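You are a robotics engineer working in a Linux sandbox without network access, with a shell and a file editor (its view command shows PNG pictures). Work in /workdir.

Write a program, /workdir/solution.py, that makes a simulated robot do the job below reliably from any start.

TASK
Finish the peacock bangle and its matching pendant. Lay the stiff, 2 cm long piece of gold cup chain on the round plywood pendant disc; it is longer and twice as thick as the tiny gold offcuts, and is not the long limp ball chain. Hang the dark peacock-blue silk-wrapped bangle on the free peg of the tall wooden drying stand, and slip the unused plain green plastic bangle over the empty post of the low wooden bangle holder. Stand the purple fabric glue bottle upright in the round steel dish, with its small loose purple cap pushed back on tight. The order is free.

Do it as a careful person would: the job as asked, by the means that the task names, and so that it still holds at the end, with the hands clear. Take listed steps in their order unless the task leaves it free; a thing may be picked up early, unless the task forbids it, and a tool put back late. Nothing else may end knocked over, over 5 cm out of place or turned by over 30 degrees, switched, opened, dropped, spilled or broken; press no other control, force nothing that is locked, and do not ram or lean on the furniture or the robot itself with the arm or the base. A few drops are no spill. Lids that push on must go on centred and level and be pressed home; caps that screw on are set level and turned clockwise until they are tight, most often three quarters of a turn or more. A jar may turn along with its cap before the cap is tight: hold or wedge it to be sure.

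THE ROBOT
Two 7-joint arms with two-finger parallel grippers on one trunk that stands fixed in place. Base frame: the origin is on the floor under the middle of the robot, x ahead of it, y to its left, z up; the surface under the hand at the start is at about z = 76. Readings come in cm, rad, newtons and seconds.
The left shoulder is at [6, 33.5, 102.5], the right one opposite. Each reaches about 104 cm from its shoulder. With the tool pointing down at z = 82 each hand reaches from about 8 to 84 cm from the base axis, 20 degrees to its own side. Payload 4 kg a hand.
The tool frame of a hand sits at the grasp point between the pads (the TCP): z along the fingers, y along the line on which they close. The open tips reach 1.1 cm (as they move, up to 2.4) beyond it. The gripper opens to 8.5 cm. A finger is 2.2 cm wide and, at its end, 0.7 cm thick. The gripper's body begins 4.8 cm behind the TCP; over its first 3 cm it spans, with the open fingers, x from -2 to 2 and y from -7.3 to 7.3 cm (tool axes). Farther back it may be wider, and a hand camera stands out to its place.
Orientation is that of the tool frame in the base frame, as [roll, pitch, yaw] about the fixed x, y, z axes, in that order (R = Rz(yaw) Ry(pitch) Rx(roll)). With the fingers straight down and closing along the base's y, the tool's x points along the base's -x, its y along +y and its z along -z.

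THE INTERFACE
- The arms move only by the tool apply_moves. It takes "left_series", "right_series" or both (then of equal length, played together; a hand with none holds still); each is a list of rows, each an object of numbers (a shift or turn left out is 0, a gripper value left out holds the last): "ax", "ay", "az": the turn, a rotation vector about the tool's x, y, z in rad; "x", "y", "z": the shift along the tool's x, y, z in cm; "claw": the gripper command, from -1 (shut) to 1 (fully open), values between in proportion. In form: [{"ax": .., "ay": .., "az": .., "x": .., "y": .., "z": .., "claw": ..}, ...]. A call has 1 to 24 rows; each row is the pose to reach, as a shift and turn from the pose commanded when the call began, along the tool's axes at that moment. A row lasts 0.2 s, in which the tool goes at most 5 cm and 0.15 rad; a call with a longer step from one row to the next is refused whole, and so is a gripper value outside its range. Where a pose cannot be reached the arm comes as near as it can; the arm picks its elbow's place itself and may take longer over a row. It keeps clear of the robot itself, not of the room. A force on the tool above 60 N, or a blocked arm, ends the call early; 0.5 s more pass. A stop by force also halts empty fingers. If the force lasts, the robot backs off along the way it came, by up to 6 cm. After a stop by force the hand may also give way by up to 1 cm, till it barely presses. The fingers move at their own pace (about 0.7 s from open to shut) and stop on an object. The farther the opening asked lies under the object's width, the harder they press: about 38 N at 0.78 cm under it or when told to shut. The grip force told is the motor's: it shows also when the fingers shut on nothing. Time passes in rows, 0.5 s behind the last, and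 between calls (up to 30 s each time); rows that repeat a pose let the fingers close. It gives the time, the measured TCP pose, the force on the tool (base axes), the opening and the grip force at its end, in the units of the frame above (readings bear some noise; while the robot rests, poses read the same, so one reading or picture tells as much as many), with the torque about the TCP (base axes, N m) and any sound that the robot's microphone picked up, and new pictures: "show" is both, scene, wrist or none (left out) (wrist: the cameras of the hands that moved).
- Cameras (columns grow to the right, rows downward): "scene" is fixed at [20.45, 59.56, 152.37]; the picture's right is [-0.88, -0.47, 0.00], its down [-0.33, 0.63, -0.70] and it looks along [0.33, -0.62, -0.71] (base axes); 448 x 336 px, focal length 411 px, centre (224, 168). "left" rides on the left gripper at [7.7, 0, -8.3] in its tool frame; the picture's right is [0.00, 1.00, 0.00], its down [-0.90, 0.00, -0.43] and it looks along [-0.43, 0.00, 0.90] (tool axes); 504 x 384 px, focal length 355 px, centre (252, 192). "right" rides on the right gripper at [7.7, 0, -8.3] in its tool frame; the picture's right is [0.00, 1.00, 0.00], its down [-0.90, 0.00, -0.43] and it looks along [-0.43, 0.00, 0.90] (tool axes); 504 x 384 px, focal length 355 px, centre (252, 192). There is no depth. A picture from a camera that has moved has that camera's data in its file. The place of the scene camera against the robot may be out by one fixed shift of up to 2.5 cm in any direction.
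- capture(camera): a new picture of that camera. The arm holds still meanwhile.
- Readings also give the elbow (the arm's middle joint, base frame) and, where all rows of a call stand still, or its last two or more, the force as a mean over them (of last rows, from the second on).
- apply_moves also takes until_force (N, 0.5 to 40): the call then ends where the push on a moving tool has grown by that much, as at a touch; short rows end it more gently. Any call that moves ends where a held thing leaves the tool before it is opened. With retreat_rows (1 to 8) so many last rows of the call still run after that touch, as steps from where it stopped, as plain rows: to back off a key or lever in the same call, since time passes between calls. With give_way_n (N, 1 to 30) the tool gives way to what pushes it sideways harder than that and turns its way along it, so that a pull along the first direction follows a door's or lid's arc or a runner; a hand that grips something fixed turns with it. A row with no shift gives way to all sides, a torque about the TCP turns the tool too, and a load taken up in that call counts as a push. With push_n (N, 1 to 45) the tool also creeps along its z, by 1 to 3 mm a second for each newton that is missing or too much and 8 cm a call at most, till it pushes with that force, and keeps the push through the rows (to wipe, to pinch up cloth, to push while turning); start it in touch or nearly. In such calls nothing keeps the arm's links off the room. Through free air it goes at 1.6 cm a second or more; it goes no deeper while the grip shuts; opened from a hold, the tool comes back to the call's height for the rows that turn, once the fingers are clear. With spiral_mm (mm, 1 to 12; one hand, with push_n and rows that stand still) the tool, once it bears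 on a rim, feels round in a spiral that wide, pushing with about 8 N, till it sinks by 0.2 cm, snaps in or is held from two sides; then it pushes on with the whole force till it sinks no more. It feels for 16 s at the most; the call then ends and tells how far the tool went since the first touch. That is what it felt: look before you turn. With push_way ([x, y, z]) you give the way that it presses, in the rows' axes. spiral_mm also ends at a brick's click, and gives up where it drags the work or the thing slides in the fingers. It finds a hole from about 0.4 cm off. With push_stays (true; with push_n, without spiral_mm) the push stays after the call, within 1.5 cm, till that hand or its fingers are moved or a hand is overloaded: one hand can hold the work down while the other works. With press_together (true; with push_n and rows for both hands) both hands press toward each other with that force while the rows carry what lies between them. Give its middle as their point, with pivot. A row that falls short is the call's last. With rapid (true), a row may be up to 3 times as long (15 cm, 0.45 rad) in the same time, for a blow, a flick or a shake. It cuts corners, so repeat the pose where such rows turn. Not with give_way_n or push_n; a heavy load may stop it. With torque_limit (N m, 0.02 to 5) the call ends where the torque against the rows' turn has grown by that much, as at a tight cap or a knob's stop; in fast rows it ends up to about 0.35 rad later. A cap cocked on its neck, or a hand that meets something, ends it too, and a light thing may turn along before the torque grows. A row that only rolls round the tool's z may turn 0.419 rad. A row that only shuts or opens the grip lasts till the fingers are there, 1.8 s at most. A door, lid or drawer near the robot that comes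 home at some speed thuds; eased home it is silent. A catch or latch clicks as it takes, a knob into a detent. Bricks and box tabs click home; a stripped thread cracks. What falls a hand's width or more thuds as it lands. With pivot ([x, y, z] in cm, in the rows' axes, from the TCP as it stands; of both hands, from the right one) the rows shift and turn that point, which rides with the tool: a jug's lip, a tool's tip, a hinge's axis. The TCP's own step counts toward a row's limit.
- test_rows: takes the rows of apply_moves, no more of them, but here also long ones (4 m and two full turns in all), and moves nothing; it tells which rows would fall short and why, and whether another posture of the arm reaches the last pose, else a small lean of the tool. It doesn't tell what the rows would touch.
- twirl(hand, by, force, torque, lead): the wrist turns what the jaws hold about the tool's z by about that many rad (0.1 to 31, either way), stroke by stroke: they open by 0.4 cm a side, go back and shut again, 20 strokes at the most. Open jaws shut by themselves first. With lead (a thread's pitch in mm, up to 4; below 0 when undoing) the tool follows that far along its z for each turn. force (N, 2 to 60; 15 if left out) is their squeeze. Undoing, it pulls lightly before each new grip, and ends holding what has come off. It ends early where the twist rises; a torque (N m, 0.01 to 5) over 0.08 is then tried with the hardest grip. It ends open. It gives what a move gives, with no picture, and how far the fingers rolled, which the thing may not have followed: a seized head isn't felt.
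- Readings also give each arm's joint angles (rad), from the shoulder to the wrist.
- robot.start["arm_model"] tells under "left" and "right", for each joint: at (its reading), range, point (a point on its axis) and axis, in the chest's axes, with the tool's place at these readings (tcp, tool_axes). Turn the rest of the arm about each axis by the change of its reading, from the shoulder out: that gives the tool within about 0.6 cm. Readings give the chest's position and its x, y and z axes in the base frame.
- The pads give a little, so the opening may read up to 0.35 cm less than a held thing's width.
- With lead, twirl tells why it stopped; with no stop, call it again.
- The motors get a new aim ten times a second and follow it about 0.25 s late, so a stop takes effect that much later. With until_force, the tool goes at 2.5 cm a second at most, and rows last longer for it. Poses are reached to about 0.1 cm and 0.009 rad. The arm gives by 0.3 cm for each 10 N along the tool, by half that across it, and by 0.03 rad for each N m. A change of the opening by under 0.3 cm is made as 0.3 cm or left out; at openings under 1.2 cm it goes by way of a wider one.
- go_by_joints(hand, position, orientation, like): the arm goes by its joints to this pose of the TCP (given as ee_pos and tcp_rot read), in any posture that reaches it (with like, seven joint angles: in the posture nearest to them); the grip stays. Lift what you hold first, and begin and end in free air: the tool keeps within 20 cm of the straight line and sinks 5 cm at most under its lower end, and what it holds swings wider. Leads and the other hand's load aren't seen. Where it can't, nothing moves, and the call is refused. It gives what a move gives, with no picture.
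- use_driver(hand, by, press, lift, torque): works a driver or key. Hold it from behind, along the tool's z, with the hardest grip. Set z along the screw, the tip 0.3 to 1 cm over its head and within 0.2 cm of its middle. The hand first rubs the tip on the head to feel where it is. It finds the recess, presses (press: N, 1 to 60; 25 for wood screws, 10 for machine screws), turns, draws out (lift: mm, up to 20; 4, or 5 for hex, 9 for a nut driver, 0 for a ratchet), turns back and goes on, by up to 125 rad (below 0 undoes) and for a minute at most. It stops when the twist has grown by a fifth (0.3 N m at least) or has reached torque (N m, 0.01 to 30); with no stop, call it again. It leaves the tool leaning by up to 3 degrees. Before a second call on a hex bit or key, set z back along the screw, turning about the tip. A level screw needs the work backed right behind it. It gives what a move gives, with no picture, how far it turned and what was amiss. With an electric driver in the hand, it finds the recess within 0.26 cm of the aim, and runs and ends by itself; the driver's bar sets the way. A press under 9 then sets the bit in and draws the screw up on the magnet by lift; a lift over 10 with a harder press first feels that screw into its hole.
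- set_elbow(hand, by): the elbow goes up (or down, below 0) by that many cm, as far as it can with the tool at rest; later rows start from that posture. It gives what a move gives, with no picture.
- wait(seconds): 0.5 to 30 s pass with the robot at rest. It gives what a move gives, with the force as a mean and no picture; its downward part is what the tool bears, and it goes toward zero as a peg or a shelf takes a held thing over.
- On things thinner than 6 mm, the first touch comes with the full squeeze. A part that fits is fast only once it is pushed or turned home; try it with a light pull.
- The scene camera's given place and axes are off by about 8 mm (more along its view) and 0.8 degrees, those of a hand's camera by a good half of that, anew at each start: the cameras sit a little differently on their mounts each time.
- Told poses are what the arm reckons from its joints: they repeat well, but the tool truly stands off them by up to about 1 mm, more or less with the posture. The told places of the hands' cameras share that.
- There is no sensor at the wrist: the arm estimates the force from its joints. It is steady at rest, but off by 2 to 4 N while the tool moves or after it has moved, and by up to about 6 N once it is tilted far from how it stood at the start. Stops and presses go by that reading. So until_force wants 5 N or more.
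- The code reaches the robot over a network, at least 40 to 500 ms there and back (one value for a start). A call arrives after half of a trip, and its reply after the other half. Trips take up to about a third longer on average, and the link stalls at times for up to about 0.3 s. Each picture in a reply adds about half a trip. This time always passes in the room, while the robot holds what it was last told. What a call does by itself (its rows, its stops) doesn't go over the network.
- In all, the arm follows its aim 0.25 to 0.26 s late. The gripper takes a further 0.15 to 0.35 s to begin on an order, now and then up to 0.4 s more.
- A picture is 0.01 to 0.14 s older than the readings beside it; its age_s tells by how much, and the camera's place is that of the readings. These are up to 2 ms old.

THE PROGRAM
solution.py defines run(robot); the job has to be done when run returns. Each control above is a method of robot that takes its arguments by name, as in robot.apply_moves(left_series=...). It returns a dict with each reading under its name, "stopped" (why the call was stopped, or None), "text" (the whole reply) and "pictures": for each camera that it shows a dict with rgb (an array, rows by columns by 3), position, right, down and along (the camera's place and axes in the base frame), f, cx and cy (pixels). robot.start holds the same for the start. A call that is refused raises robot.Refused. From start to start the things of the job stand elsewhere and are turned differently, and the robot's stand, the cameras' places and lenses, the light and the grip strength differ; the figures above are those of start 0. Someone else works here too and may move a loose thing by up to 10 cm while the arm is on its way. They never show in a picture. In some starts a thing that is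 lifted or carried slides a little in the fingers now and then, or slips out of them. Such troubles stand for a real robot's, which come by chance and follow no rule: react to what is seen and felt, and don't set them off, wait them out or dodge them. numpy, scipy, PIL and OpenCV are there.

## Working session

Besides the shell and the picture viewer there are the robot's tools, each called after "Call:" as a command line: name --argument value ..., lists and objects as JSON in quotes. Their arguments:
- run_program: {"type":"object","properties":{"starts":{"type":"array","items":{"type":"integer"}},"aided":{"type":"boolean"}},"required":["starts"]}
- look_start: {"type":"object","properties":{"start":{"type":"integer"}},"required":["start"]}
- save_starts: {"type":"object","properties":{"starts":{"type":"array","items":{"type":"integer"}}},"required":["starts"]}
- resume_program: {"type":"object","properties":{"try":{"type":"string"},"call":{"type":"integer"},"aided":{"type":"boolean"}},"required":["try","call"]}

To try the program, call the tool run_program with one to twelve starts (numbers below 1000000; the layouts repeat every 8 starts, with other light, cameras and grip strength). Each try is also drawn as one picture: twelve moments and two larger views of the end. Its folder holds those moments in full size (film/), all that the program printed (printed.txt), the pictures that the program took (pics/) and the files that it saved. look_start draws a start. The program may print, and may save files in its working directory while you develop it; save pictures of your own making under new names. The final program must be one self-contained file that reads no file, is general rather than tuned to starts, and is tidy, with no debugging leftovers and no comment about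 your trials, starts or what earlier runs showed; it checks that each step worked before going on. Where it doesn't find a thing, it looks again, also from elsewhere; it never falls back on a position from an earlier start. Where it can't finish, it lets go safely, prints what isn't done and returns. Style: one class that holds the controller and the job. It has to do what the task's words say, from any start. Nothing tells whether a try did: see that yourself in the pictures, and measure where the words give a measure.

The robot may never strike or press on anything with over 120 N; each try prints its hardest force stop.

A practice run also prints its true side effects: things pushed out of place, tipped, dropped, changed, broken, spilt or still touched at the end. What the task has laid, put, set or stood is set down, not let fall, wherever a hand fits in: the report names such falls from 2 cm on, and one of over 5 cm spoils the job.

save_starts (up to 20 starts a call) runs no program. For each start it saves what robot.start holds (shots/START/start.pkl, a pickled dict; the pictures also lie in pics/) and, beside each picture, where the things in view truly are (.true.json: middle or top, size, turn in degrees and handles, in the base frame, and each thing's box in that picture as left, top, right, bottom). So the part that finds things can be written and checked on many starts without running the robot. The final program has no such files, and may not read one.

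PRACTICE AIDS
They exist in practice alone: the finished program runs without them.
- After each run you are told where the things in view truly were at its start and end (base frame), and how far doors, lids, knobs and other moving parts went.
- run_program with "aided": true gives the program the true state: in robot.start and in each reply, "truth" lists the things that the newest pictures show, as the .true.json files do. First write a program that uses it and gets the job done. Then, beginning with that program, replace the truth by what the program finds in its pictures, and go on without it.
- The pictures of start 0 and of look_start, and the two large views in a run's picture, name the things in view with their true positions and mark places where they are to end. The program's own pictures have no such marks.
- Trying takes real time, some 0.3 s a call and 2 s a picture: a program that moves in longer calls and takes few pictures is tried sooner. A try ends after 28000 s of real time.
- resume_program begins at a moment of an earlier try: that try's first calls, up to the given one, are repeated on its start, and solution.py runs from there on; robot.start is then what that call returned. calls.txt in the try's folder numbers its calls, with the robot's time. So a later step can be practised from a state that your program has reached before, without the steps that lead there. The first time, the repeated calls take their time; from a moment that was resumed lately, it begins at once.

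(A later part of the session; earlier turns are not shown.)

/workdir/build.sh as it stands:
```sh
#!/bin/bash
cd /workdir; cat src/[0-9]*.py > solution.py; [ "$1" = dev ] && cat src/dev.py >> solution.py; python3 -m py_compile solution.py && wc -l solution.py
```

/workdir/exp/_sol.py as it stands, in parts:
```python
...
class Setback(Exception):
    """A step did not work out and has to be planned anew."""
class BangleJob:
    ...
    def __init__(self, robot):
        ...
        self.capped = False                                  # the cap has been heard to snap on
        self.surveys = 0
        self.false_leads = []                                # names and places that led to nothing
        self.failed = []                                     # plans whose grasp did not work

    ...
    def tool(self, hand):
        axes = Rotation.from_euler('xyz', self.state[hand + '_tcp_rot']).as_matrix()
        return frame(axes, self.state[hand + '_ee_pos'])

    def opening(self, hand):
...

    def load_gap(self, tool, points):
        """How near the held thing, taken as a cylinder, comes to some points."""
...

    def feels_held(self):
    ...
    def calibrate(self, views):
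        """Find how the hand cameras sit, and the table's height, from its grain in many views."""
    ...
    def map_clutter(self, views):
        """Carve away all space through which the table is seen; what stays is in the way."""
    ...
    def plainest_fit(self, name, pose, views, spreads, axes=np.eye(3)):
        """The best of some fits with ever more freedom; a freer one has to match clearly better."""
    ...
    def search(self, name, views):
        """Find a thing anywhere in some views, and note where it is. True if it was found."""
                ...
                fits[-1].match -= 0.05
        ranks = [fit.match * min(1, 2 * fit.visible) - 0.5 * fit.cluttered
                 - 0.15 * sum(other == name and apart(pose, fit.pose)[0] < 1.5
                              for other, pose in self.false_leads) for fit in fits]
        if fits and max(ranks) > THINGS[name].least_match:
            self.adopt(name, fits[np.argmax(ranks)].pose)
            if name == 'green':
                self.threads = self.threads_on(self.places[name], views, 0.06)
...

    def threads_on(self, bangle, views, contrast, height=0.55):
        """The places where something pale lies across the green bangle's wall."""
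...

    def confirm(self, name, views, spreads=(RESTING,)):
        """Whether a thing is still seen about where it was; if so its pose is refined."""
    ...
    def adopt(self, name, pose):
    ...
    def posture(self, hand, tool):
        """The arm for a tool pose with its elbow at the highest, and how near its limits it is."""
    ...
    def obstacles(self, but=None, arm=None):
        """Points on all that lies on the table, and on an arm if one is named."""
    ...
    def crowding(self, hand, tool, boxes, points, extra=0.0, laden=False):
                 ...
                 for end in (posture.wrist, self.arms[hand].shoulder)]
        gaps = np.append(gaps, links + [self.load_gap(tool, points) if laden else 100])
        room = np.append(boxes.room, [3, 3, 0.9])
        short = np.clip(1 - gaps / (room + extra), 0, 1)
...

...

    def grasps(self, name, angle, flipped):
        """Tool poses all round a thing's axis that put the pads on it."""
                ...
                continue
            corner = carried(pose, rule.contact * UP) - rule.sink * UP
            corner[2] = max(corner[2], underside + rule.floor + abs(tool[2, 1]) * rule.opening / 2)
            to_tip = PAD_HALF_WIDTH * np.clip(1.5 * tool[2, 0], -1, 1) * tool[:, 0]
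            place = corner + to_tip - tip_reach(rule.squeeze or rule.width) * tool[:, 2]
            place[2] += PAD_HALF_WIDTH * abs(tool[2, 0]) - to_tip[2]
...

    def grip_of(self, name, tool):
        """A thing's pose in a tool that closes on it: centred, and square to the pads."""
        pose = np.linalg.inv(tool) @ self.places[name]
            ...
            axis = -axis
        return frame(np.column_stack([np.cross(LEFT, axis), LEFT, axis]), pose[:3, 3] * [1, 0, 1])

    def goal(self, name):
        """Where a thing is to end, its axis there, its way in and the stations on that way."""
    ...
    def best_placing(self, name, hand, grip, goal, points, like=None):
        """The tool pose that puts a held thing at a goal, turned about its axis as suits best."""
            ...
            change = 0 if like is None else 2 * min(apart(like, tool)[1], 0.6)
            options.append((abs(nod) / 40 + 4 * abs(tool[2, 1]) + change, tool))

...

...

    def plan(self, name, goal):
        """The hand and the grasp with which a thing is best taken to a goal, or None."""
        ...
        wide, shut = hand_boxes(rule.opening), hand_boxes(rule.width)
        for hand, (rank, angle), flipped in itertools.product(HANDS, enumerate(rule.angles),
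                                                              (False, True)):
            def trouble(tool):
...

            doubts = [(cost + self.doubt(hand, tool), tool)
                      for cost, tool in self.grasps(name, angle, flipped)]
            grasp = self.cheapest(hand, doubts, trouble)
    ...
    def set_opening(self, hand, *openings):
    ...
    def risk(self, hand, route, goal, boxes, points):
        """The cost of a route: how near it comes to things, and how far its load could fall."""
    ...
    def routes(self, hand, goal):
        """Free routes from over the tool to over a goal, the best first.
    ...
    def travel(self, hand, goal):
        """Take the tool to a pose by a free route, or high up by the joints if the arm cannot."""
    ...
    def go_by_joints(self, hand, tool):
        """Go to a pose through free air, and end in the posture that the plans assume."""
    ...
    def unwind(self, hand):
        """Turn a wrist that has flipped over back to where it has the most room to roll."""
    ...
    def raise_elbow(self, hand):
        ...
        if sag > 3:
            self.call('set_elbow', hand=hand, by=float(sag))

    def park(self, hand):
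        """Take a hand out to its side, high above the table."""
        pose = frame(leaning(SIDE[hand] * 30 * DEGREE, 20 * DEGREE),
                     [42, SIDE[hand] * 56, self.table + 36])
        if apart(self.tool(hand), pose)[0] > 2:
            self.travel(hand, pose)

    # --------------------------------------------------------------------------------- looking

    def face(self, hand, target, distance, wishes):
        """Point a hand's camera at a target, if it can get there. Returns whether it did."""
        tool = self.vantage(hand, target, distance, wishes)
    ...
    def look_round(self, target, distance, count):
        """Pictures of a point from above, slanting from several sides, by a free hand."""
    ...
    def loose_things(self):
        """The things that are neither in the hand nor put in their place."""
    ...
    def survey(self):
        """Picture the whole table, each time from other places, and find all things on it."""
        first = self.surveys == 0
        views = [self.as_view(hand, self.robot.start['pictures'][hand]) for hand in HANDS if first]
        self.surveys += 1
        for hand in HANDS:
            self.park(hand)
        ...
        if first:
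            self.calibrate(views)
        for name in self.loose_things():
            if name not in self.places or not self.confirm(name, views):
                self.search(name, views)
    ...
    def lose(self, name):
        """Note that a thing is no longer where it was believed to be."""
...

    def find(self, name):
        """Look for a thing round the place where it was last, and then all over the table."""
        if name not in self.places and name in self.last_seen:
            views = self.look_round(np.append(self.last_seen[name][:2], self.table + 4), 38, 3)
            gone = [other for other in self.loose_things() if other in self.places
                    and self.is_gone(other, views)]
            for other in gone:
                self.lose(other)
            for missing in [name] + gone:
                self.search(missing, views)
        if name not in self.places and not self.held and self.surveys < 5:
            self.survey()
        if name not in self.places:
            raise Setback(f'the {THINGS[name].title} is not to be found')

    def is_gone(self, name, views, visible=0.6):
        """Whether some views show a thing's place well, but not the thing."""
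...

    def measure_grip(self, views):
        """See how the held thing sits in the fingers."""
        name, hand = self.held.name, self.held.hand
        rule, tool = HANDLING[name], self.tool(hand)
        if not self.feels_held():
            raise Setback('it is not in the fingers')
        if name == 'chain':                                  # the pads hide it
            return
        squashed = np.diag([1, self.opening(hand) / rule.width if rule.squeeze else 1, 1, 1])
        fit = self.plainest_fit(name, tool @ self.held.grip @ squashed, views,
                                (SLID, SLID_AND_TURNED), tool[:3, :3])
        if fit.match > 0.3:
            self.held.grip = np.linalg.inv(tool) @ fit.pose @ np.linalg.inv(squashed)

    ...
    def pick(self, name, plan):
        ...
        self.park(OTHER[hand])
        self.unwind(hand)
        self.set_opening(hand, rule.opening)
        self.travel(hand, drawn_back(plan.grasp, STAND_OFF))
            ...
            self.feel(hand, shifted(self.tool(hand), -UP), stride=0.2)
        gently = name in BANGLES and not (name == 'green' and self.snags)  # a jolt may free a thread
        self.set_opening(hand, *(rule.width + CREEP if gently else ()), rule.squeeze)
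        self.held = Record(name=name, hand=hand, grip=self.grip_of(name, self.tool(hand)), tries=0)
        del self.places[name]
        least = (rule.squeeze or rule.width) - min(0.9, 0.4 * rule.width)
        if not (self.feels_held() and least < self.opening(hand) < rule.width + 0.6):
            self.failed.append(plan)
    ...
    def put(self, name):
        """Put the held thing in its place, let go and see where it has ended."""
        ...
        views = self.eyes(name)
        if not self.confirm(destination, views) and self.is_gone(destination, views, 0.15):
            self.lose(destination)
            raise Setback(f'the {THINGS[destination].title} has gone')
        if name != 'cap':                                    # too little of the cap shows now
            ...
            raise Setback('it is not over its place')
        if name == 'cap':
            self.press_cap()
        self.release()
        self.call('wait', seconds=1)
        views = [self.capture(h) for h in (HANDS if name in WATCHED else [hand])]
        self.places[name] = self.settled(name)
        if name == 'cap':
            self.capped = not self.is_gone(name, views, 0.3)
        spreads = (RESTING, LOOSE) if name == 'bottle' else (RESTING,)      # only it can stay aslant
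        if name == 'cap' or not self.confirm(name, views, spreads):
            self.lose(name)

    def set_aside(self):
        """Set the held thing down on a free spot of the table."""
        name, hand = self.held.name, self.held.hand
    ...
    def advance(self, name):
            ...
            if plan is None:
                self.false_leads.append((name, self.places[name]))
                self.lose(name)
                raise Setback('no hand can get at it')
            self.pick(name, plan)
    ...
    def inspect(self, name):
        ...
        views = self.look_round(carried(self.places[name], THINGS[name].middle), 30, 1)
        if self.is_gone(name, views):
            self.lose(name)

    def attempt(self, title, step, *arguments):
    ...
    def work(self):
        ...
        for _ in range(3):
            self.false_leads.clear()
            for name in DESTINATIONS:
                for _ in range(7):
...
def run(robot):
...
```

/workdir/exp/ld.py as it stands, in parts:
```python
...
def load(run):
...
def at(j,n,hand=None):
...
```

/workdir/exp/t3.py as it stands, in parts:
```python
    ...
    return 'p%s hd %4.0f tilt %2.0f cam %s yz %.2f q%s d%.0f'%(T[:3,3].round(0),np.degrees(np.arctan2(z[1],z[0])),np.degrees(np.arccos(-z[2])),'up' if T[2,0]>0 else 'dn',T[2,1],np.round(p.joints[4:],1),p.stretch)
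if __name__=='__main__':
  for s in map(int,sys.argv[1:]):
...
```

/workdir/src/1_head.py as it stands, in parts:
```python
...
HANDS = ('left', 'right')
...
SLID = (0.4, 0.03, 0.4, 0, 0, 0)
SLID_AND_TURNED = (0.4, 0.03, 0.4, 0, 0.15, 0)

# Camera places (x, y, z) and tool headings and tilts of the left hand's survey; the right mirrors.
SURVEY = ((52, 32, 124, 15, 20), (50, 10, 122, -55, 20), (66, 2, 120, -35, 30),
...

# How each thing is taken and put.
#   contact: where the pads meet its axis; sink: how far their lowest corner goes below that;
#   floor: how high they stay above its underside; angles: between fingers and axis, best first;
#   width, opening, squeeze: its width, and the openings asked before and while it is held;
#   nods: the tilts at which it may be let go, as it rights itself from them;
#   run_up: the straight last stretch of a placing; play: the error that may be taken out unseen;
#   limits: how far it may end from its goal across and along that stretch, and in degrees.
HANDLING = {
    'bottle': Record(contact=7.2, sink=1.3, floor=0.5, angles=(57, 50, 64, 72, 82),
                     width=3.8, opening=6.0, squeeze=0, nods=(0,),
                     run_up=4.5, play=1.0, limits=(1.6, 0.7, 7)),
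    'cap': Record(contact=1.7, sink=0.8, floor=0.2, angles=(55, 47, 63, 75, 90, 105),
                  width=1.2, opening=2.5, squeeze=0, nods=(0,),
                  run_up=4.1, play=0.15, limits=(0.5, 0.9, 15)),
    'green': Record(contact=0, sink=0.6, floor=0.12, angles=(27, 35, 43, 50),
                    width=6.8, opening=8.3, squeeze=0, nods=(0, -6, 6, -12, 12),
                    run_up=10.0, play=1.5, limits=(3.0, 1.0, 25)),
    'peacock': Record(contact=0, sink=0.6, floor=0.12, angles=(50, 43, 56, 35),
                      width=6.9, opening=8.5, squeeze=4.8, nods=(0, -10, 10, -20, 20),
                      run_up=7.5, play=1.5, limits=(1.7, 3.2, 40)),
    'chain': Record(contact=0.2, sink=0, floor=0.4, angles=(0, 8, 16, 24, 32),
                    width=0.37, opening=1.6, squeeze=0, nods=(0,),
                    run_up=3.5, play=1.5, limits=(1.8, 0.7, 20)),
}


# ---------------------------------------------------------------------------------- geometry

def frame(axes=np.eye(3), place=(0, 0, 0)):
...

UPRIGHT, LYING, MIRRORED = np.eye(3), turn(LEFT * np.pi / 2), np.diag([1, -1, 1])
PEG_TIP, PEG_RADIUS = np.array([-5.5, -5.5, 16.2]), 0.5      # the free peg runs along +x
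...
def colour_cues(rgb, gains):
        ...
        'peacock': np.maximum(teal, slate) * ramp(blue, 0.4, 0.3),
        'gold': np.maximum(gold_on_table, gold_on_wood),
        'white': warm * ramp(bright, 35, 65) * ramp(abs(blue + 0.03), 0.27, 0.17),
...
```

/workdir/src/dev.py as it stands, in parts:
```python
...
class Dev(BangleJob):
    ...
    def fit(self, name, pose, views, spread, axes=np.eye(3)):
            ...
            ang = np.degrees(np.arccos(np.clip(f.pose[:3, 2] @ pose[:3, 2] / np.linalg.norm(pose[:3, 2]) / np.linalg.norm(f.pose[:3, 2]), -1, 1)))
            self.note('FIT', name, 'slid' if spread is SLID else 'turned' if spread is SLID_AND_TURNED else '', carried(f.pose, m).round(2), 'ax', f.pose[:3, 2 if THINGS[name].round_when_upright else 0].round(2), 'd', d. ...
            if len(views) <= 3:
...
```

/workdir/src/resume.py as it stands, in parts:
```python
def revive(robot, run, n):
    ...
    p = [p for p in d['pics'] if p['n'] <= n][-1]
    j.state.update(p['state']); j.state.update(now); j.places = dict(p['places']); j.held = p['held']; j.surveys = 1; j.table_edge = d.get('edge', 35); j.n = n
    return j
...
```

```bash
cd /workdir; cp -r src /tmp/src_ctx6b; python3 - <<'E'
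import sys,re; sys.path.insert(0,'tools')
from ed import *
s=open('src/1_head.py').read()
a=s.index('# How each thing is taken and put.'); b=s.index('# ---------------------------------------------------------------------------------- geometry')
s=s[:a]+'''# How each thing is taken and put.
#   contact: where along its axis the pads meet it; asides: how far beside that axis they may;
#   sink: how far their lowest corner goes below that; floor: how high they stay over its underside;
#   angles: between the fingers and its axis, the best first;
#   width: where it is gripped; reads: the openings that prove a grip; opening: the one before it;
#   nods: the tilts at which it may be let go, as it rights itself from them;
#   run_up: the straight last stretch of a placing; play: the error that may be taken out unseen;
#   limits: how far it may end from its goal across and along that stretch, and in degrees.
HANDLING = {
    'bottle': Record(contact=7.2, asides=(0,), sink=1.3, floor=0.5, angles=(57, 50, 64, 72, 82),
                     width=3.8, reads=(3.2, 4.3), opening=6.0, nods=(0,),
                     run_up=4.5, play=1.0, limits=(1.6, 0.7, 7)),
    'cap': Record(contact=1.7, asides=(0,), sink=0.8, floor=0.2, angles=(55, 47, 63, 75, 90, 105),
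                  width=1.2, reads=(0.7, 1.8), opening=2.5, nods=(0,),
                  run_up=4.1, play=0.15, limits=(0.5, 0.9, 15)),
    'green': Record(contact=0, asides=(0,), sink=0.6, floor=0.12, angles=(27, 35, 43, 50),
                    width=6.8, reads=(6.0, 7.4), opening=8.3, nods=(0, -6, 6, -12, 12),
                    run_up=10.0, play=1.5, limits=(3.0, 1.0, 25)),
    'peacock': Record(contact=0, asides=(-3.27, 3.27), sink=0.6, floor=0.12, angles=(35, 45, 25, 55),
                      width=0.4, reads=(0.25, 1.0), opening=2.2, nods=(0, -10, 10, -20, 20),
                      run_up=7.5, play=1.5, limits=(1.7, 3.2, 40)),
    'chain': Record(contact=0.2, asides=(0,), sink=0, floor=0.4, angles=(0, 8, 16, 24, 32),
                    width=0.37, reads=(0.28, 0.6), opening=1.6, nods=(0,),
                    run_up=3.5, play=1.5, limits=(1.8, 0.7, 20)),
}


'''+s[b:]
open('src/1_head.py','w').write(s)
rep("'gold': np.maximum(gold_on_table, gold_on_wood),","'gold': np.maximum(gold_on_table, gold_on_wood) * ramp(blue, 0.1, 0) * ramp(red, 0.8, 0.6),")
rep('''UPRIGHT, LYING, MIRRORED =''','''def from_thing(points, name, pose):
    """The distances of points from the cylinder that a thing fills."""
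    shape = THINGS[name]
    x, y, z = (carried(np.linalg.inv(pose), points) - shape.middle).T
    beyond = np.array([np.hypot(x, y), abs(z)]) - shape.extent[::2, None] / 2
    return np.hypot(*np.maximum(beyond, 0))


UPRIGHT, LYING, MIRRORED =''')
method('load_gap','')
rep('''        gaps = np.append(gaps, links + [self.load_gap(tool, points) if laden else 100])
''','''        load = from_thing(points, self.held.name, tool @ self.held.grip) if laden else []
        gaps = np.append(gaps, links + [np.min(load, initial=100)])
''')
rep("def grasps(self, name, angle, flipped):","def grasps(self, name, angle, flipped, aside):")
rep("corner = carried(pose, rule.contact * UP) - rule.sink * UP","corner = carried(pose, rule.contact * UP) - aside * tool[:, 1] - rule.sink * UP")
rep("tip_reach(rule.squeeze or rule.width)","tip_reach(rule.width)")
rep('''        return frame(np.column_stack([np.cross(LEFT, axis), LEFT, axis]), pose[:3, 3] * [1, 0, 1])''',
'''        x, y, z = pose[:3, 3]
        return frame(np.column_stack([np.cross(LEFT, axis), LEFT, axis]),
                     [x, min(HANDLING[name].asides, key=lambda aside: abs(aside - y)), z])''')
rep('''"""A thing's pose in a tool that closes on it: centred, and square to the pads."""''','''"""A thing's pose in a tool that closes on it: drawn between the pads and square to them."""''')
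rep("4 * abs(tool[2, 1]) + change","4 * abs(tool[2, 1] * goal.way[2]) + change")
rep('''        for hand, (rank, angle), flipped in itertools.product(HANDS, enumerate(rule.angles),
                                                              (False, True)):''','''        for hand, (rank, angle), flipped, aside in itertools.product(
                HANDS, enumerate(rule.angles), (False, True), rule.asides):''')
rep("self.grasps(name, angle, flipped)]","self.grasps(name, angle, flipped, aside)]")
method('measure_grip','''
    def measure_grip(self, views):
        """See how the held thing sits in the fingers."""
        name, tool = self.held.name, self.tool(self.held.hand)
        if not self.feels_held():
            raise Setback('it is not in the fingers')
        if name == 'chain':                                  # the pads hide it
            return
        spreads = SLID, SLID_AND_TWISTED if any(HANDLING[name].asides) else SLID_AND_TURNED
        fit = self.plainest_fit(name, tool @ self.held.grip, views, spreads, tool[:3, :3])
        if fit.match > 0.3:
            self.held.grip = np.linalg.inv(tool) @ fit.pose
''')
rep('''SLID_AND_TURNED = (0.4, 0.03, 0.4, 0, 0.15, 0)
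''','''SLID_AND_TURNED = (0.4, 0.03, 0.4, 0, 0.15, 0)
SLID_AND_TWISTED = (0.5, 0.05, 0.5, 0.12, 0.12, 0.12)
''')
rep('''        gently = name in BANGLES and not (name == 'green' and self.snags)  # a jolt may free a thread
        self.set_opening(hand, *(rule.width + CREEP if gently else ()), rule.squeeze)
''','''        gently = name == 'green' and not self.snags          # after a snag a jolt may free the thread
        self.set_opening(hand, *(rule.width + CREEP if gently else ()), 0)
''')
rep('''        least = (rule.squeeze or rule.width) - min(0.9, 0.4 * rule.width)
        if not (self.feels_held() and least < self.opening(hand) < rule.width + 0.6):''','''        if not (self.feels_held() and rule.reads[0] < self.opening(hand) < rule.reads[1]):''')
# arm postures
method('unwind','''
    def is_wound(self, hand):
        """Whether shoulder or wrist have swung far from the posture that the plans assume."""
        assumed = self.posture(hand, self.tool(hand)).joints
        return abs(np.subtract(self.state[hand + '_joint angles'], assumed)[:5]).max() > 1.2
''')
method('park','''
    def park(self, hand):
        """Take a hand out to its side, high above the table, and unwind its arm there."""
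        pose = frame(leaning(SIDE[hand] * 30 * DEGREE, 20 * DEGREE),
                     [50, SIDE[hand] * 60, self.table + 36])
        if apart(self.tool(hand), pose)[0] > 2:
            self.travel(hand, pose)
        if self.is_wound(hand):
            with contextlib.suppress(self.robot.Refused):
                self.go_by_joints(hand, pose)
''')
rep("        self.unwind(hand)\n","        if self.is_wound(hand):\n            self.park(hand)\n")
rep("by=float(sag))","by=float(min(sag, 40)))")
# looking again
method('find','''
    def find(self, name):
        """Look for a thing round the place where it was last, and then all over the table."""
        if name not in self.places and name in self.last_seen:
            views = self.look_round(np.append(self.last_seen[name][:2], self.table + 4), 38, 3)
            others = [other for other in self.loose_things() if other in self.places]
            for missing in [name] + [other for other in others if not self.review(other, views)]:
                self.search(missing, views)
        if name not in self.places and not self.held and self.spare_surveys:
            self.spare_surveys -= 1
            self.survey()
        if name not in self.places:
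            raise Setback(f'the {THINGS[name].title} is not to be found')
''')
method('is_gone','''
    def review(self, name, views, visible=0.6):
        """Where views show a thing's place well, refine its pose. False if it has gone."""
        fit = self.fit(name, self.places[name], views, RESTING)
        if fit.visible > visible and fit.match < THINGS[name].least_match:
            self.lose(name)
        elif fit.visible > visible:
            self.adopt(name, fit.pose)
        return name in self.places
''')
rep('''        if not self.confirm(destination, views) and self.is_gone(destination, views, 0.15):
            self.lose(destination)
''','''        if not self.review(destination, views, 0.15):
''')
rep("self.capped = not self.is_gone(name, views, 0.3)","self.capped = self.review(name, views, 0.3)")
rep('''        if name == 'cap':
            self.capped = self.review(name, views, 0.3)
        spreads = (RESTING, LOOSE) if name == 'bottle' else (RESTING,)      # only it can stay aslant
        if name == 'cap' or not self.confirm(name, views, spreads):
            self.lose(name)
''','''        spreads = (RESTING, LOOSE) if name == 'bottle' else (RESTING,)      # only it can stay aslant
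        if name == 'cap':
            self.capped = self.review(name, views, 0.3)
        elif not self.confirm(name, views, spreads):
            self.lose(name)
''')
rep('''        if self.is_gone(name, views):
            self.lose(name)
''','''        self.review(name, views)
''')
rep('''        self.surveys = 0
''','''        self.calibrated = False
        self.spare_surveys = 0
''')
rep('''        first = self.surveys == 0
''','''        first = not self.calibrated
''')
rep('''        self.surveys += 1
''','')
rep('''            self.calibrate(views)
''','''            self.calibrate(views)
            self.calibrated = True
''')
rep('''            self.false_leads.clear()
''','''            self.false_leads, self.spare_surveys = [], 2
''')
rep('''                self.false_leads.append((name, self.places[name]))
                self.lose(name)
''','''                points = carried(self.places[name], THINGS[name].points)
                self.clutter = np.concatenate([self.clutter, points])
                self.false_leads.append((name, self.places[name]))
                self.lose(name)
''')
rep('''        ranks = [fit.match * min(1, 2 * fit.visible) - 0.5 * fit.cluttered
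                 - 0.15 * sum(other == name and apart(pose, fit.pose)[0] < 1.5
                              for other, pose in self.false_leads) for fit in fits]
        if fits and max(ranks) > THINGS[name].least_match:
            self.adopt(name, fits[np.argmax(ranks)].pose)
''','''        ranks = [fit.match * min(1, 2 * fit.visible) - 0.5 * fit.cluttered
                 - self.unlikeliness(name, fit.pose) for fit in fits]
        if fits and max(ranks) > THINGS[name].least_match:
            self.adopt(name, fits[np.argmax(ranks)].pose)
            self.clutter = self.clutter[from_thing(self.clutter, name, self.places[name]) > 0.5]
''')
rep('''    def threads_on(self''','''    def unlikeliness(self, name, pose):
        """What counts against a find: that it lies far from where the thing went, or has misled."""
        middle = carried(pose, THINGS[name].middle)
        distance = np.linalg.norm((middle - self.last_seen.get(name, middle))[:2])
        leads = sum(other == name and apart(lead, pose)[0] < 1.5 for other, lead in self.false_leads)
        return 0.2 * ramp(distance, 12, 24) + 0.15 * leads

    def threads_on(self''')
rep("j.surveys = 1","j.calibrated = True")
rep("'turned' if spread is SLID_AND_TURNED else ''","'turned' if spread in (SLID_AND_TURNED, SLID_AND_TWISTED) else ''")
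E
./build.sh dev; grep -n "'cap'" src/*.py | grep -v dev | cut -c1-150
```

```text
1643 solution.py
src/1_head.py:33:DESTINATIONS = {'bottle': 'dish', 'cap': 'bottle', 'green': 'holder', 'peacock': 'stand',
src/1_head.py:36:WATCHED = ('bottle', 'cap')                                  # the free hand watches these being put
src/1_head.py:68:    'cap': Record(contact=1.7, asides=(0,), sink=0.8, floor=0.2, angles=(55, 47, 63, 75, 90, 105),
src/1_head.py:247:    'cap': thing(
src/2_core.py:35:        if self.held and self.held.name == 'cap' and 'snap' in reply['text']:
src/3_vision.py:156:            if self.held and self.held.name == name == 'cap':
src/4_plan.py:114:        place = {'bottle': DISH_FLOOR * UP, 'cap': CAP_SEAT * UP, 'green': POST_FOOT + 0.6 * UP,
src/6_job.py:229:        hand, way = self.held.hand, self.goal('cap').way
src/6_job.py:258:        if name != 'cap':                                    # too little of the cap shows now
src/6_job.py:262:        if name == 'cap':
src/6_job.py:269:        if name == 'cap':
src/6_job.py:296:        if self.held and self.held.name == 'cap' and self.capped:
src/6_job.py:298:            self.lose('cap')
src/6_job.py:306:        return self.capped if name == 'cap' else name in self.places and self.at_goal(name)
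src/6_job.py:309:        return not self.is_done(name) and (name != 'cap' or self.is_done('bottle'))
```

```bash
cd /workdir; python3 - <<'E'
import sys,re; sys.path.insert(0,'tools')
from ed import *
rep('''            self.capped = self.review(name, views, 0.3)
''','''            self.capped = self.review(name, views, 0.3)
            self.places.pop(name, None)                      # from now on it goes with the bottle
''')
E
cd exp; cat > p1.py <<'E'
from ld import *
from multiprocessing import Pool
def desc(T):
    z=T[:3,2]; return '%s hd%.0f t%.0f y_z%.2f x_z%.2f'%(T[:3,3].round(1),np.degrees(np.arctan2(z[1],z[0])),np.degrees(np.arccos(-z[2])),T[2,1],T[2,0])
def one(run):
    j=load(run); j.table_edge=pickle.load(open('/workdir/runs/%s/dev.pkl'%run,'rb'))['edge']
    vs=[at(j,p['n'],p['hand']) for p in j.pics[:18]]; at(j,j.pics[18]['n']); j.map_clutter(vs)
    p=[p for p in j.pics if not p['held'] and 'green' in p['places'] and p['places']['green'][1,3]>15][0]
    at(j,p['n'],p['hand']); name='peacock'; g=j.goal(name)
    t0=time.time(); pl=j.plan(name,g); dt=time.time()-t0
    if pl is None: return run+' none'
    h=pl.hand; grip=j.grip_of(name,pl.grasp); b=j.best_placing(name,h,grip,g,j.obstacles(but=name))
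    o='%s %s cost %.2f (%.0fs) aside %.1f grasp %s q%s\n      place %.2f %s nod%.0f q%s'%(run[-2:],h,pl.cost,dt,grip[1,3],desc(pl.grasp),np.round(j.posture(h,pl.grasp).joints,1),b.cost,desc(b.tool),np.degrees(np.arccos(abs((b.tool@grip)[:3,2]@g.axis))),np.round(j.posture(h,b.tool).joints,1))
    def put(hand,T):
        ps=j.posture(hand,T); j.state[hand+'_ee_pos']=T[:3,3]; j.state[hand+'_tcp_rot']=Rotation.from_matrix(T[:3,:3]).as_euler('xyz'); j.state[hand+'_joint angles']=ps.joints; j.state[hand+'_elbow']=ps.elbow
    put(h,shifted(pl.grasp,3*UP)); j.state[h+'_opening']=.4; put(OTHER[h],frame(leaning(-SIDE[h]*30*DEGREE,20*DEGREE),[50,-SIDE[h]*60,112]))
    j.held=Record(name=name,hand=h,grip=grip); del j.places[name]
    goal=shifted(b.tool,g.stations[0]); R=j.routes(h,goal)
    if R:
        pts=j.obstacles(arm=OTHER[h]); bx=hand_boxes(.4)
        P=along([j.tool(h)]+R[0]+[goal],.5); z=np.array([j.load(a)[:,2].min()-j.table for a in P]); d=np.append(0,np.linalg.norm(np.diff(np.array(P)[:,:3,3],axis=0),axis=1))
        o+='\n      route n%d risk %.2f len %.0f high %.0f top %.0f strain %.1f minx %.1f'%(len(R),j.risk(h,R[0],goal,bx,pts),d.sum(),d[z>4.8].sum(),z.max(),max(j.posture(h,a).strain for a in R[0]),min(j.load(a)[:,0].mean() for a in P)-j.table_edge)
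    return o
if __name__=='__main__':
  with Pool(2) as P: print('\n'.join(P.map(one,['036_start%d'%s for s in range(40,48)])))
E
time python3 p1.py
```

```text
40 left cost 1.70 (14s) aside -3.3 grasp [72.8  6.7 78.8] hd-30 t35 y_z0.00 x_z0.57 q[ 0.3  0.9  0.   1.5 -0.7  0.2  0.9]
      place 1.65 [ 47.3 -34.6  86.5] hd-45 t90 y_z-1.00 x_z0.00 nod10 q[ 1.2  1.2  0.   1.6 -0.4 -1.3  1.7]
      route n22 risk 1.61 len 63 high 29 top 12 strain 0.3 minx 6.3
41 left cost 1.97 (14s) aside -3.3 grasp [77.  16.5 78.8] hd45 t35 y_z0.00 x_z0.57 q[ 0.5  1.1  0.   0.9  0.7  1.  -1.6]
      place 1.60 [ 47.3 -24.6  86.5] hd-45 t90 y_z-1.00 x_z0.00 nod10 q[ 1.1  1.2  0.   1.9 -0.3 -1.5  1.6]
      route n18 risk 1.49 len 66 high 23 top 12 strain 1.2 minx 6.3
42 left cost 2.16 (12s) aside -3.3 grasp [81.2 11.2 78.8] hd30 t35 y_z0.00 x_z0.57 q[ 0.5  1.2  0.   0.8  0.7  0.9 -1.4]
      place 1.60 [ 52.4 -29.5  86.5] hd-45 t90 y_z-1.00 x_z-0.00 nod10 q[ 1.   1.2  0.   1.7 -0.3 -1.3  1.6]
      route n22 risk 1.50 len 65 high 24 top 12 strain 0.3 minx 6.5
43 left cost 2.05 (14s) aside -3.3 grasp [76.9 11.5 78.7] hd45 t35 y_z0.00 x_z0.57 q[ 0.5  1.2  0.   0.8  0.7  1.1 -1.6]
      place 1.65 [ 47.3 -29.6  86.5] hd-45 t90 y_z-1.00 x_z-0.00 nod10 q[ 1.1  1.2  0.   1.7 -0.4 -1.4  1.6]
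      route n20 risk 1.44 len 66 high 22 top 12 strain 0.3 minx 6.4
44 left cost 2.11 (18s) aside -3.3 grasp [72.  11.3 78.8] hd45 t35 y_z0.00 x_z0.57 q[ 0.6  1.1  0.   1.   0.7  1.  -1.8]
      place 1.71 [ 42.4 -29.6  86.6] hd-45 t90 y_z-1.00 x_z-0.00 nod10 q[ 1.2  1.2  0.   1.8 -0.5 -1.4  1.6]
      route n19 risk 1.47 len 66 high 22 top 12 strain 0.3 minx 6.0
45 left cost 1.78 (12s) aside -3.3 grasp [77.4 17.6 78.8] hd-45 t35 y_z0.00 x_z0.57 q[ 0.1  1.   0.   1.3 -0.9  0.5  1.4]
      place 1.56 [ 52.4 -24.5  86.5] hd-45 t90 y_z-1.00 x_z0.00 nod10 q[ 1.   1.2  0.   1.8 -0.2 -1.4  1.6]
      route n22 risk 1.67 len 63 high 31 top 12 strain 0.6 minx 6.2
46 left cost 1.64 (12s) aside -3.3 grasp [77.8  6.7 78.8] hd-30 t35 y_z0.00 x_z0.57 q[ 0.3  1.   0.   1.3 -0.5  0.3  0.6]
      place 1.58 [ 52.3 -34.5  86.6] hd-45 t90 y_z-1.00 x_z0.00 nod10 q[ 1.1  1.3  0.   1.5 -0.3 -1.2  1.7]
      route n22 risk 1.62 len 63 high 29 top 12 strain 0.3 minx 6.3
47 left cost 1.96 (18s) aside -3.3 grasp [67.3 12.5 78.7] hd-45 t35 y_z0.00 x_z0.57 q[ 0.2  0.9  0.   1.7 -1.3  0.3  1.9]
      place 1.66 [ 42.4 -29.5  86.5] hd-45 t90 y_z-1.00 x_z0.00 nod10 q[ 1.2  1.2  0.   1.8 -0.4 -1.4  1.6]
      route n22 risk 1.66 len 63 high 31 top 12 strain 2.0 minx 6.2
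real	2m36.425s
user	4m53.304s
sys	0m0.654s
```

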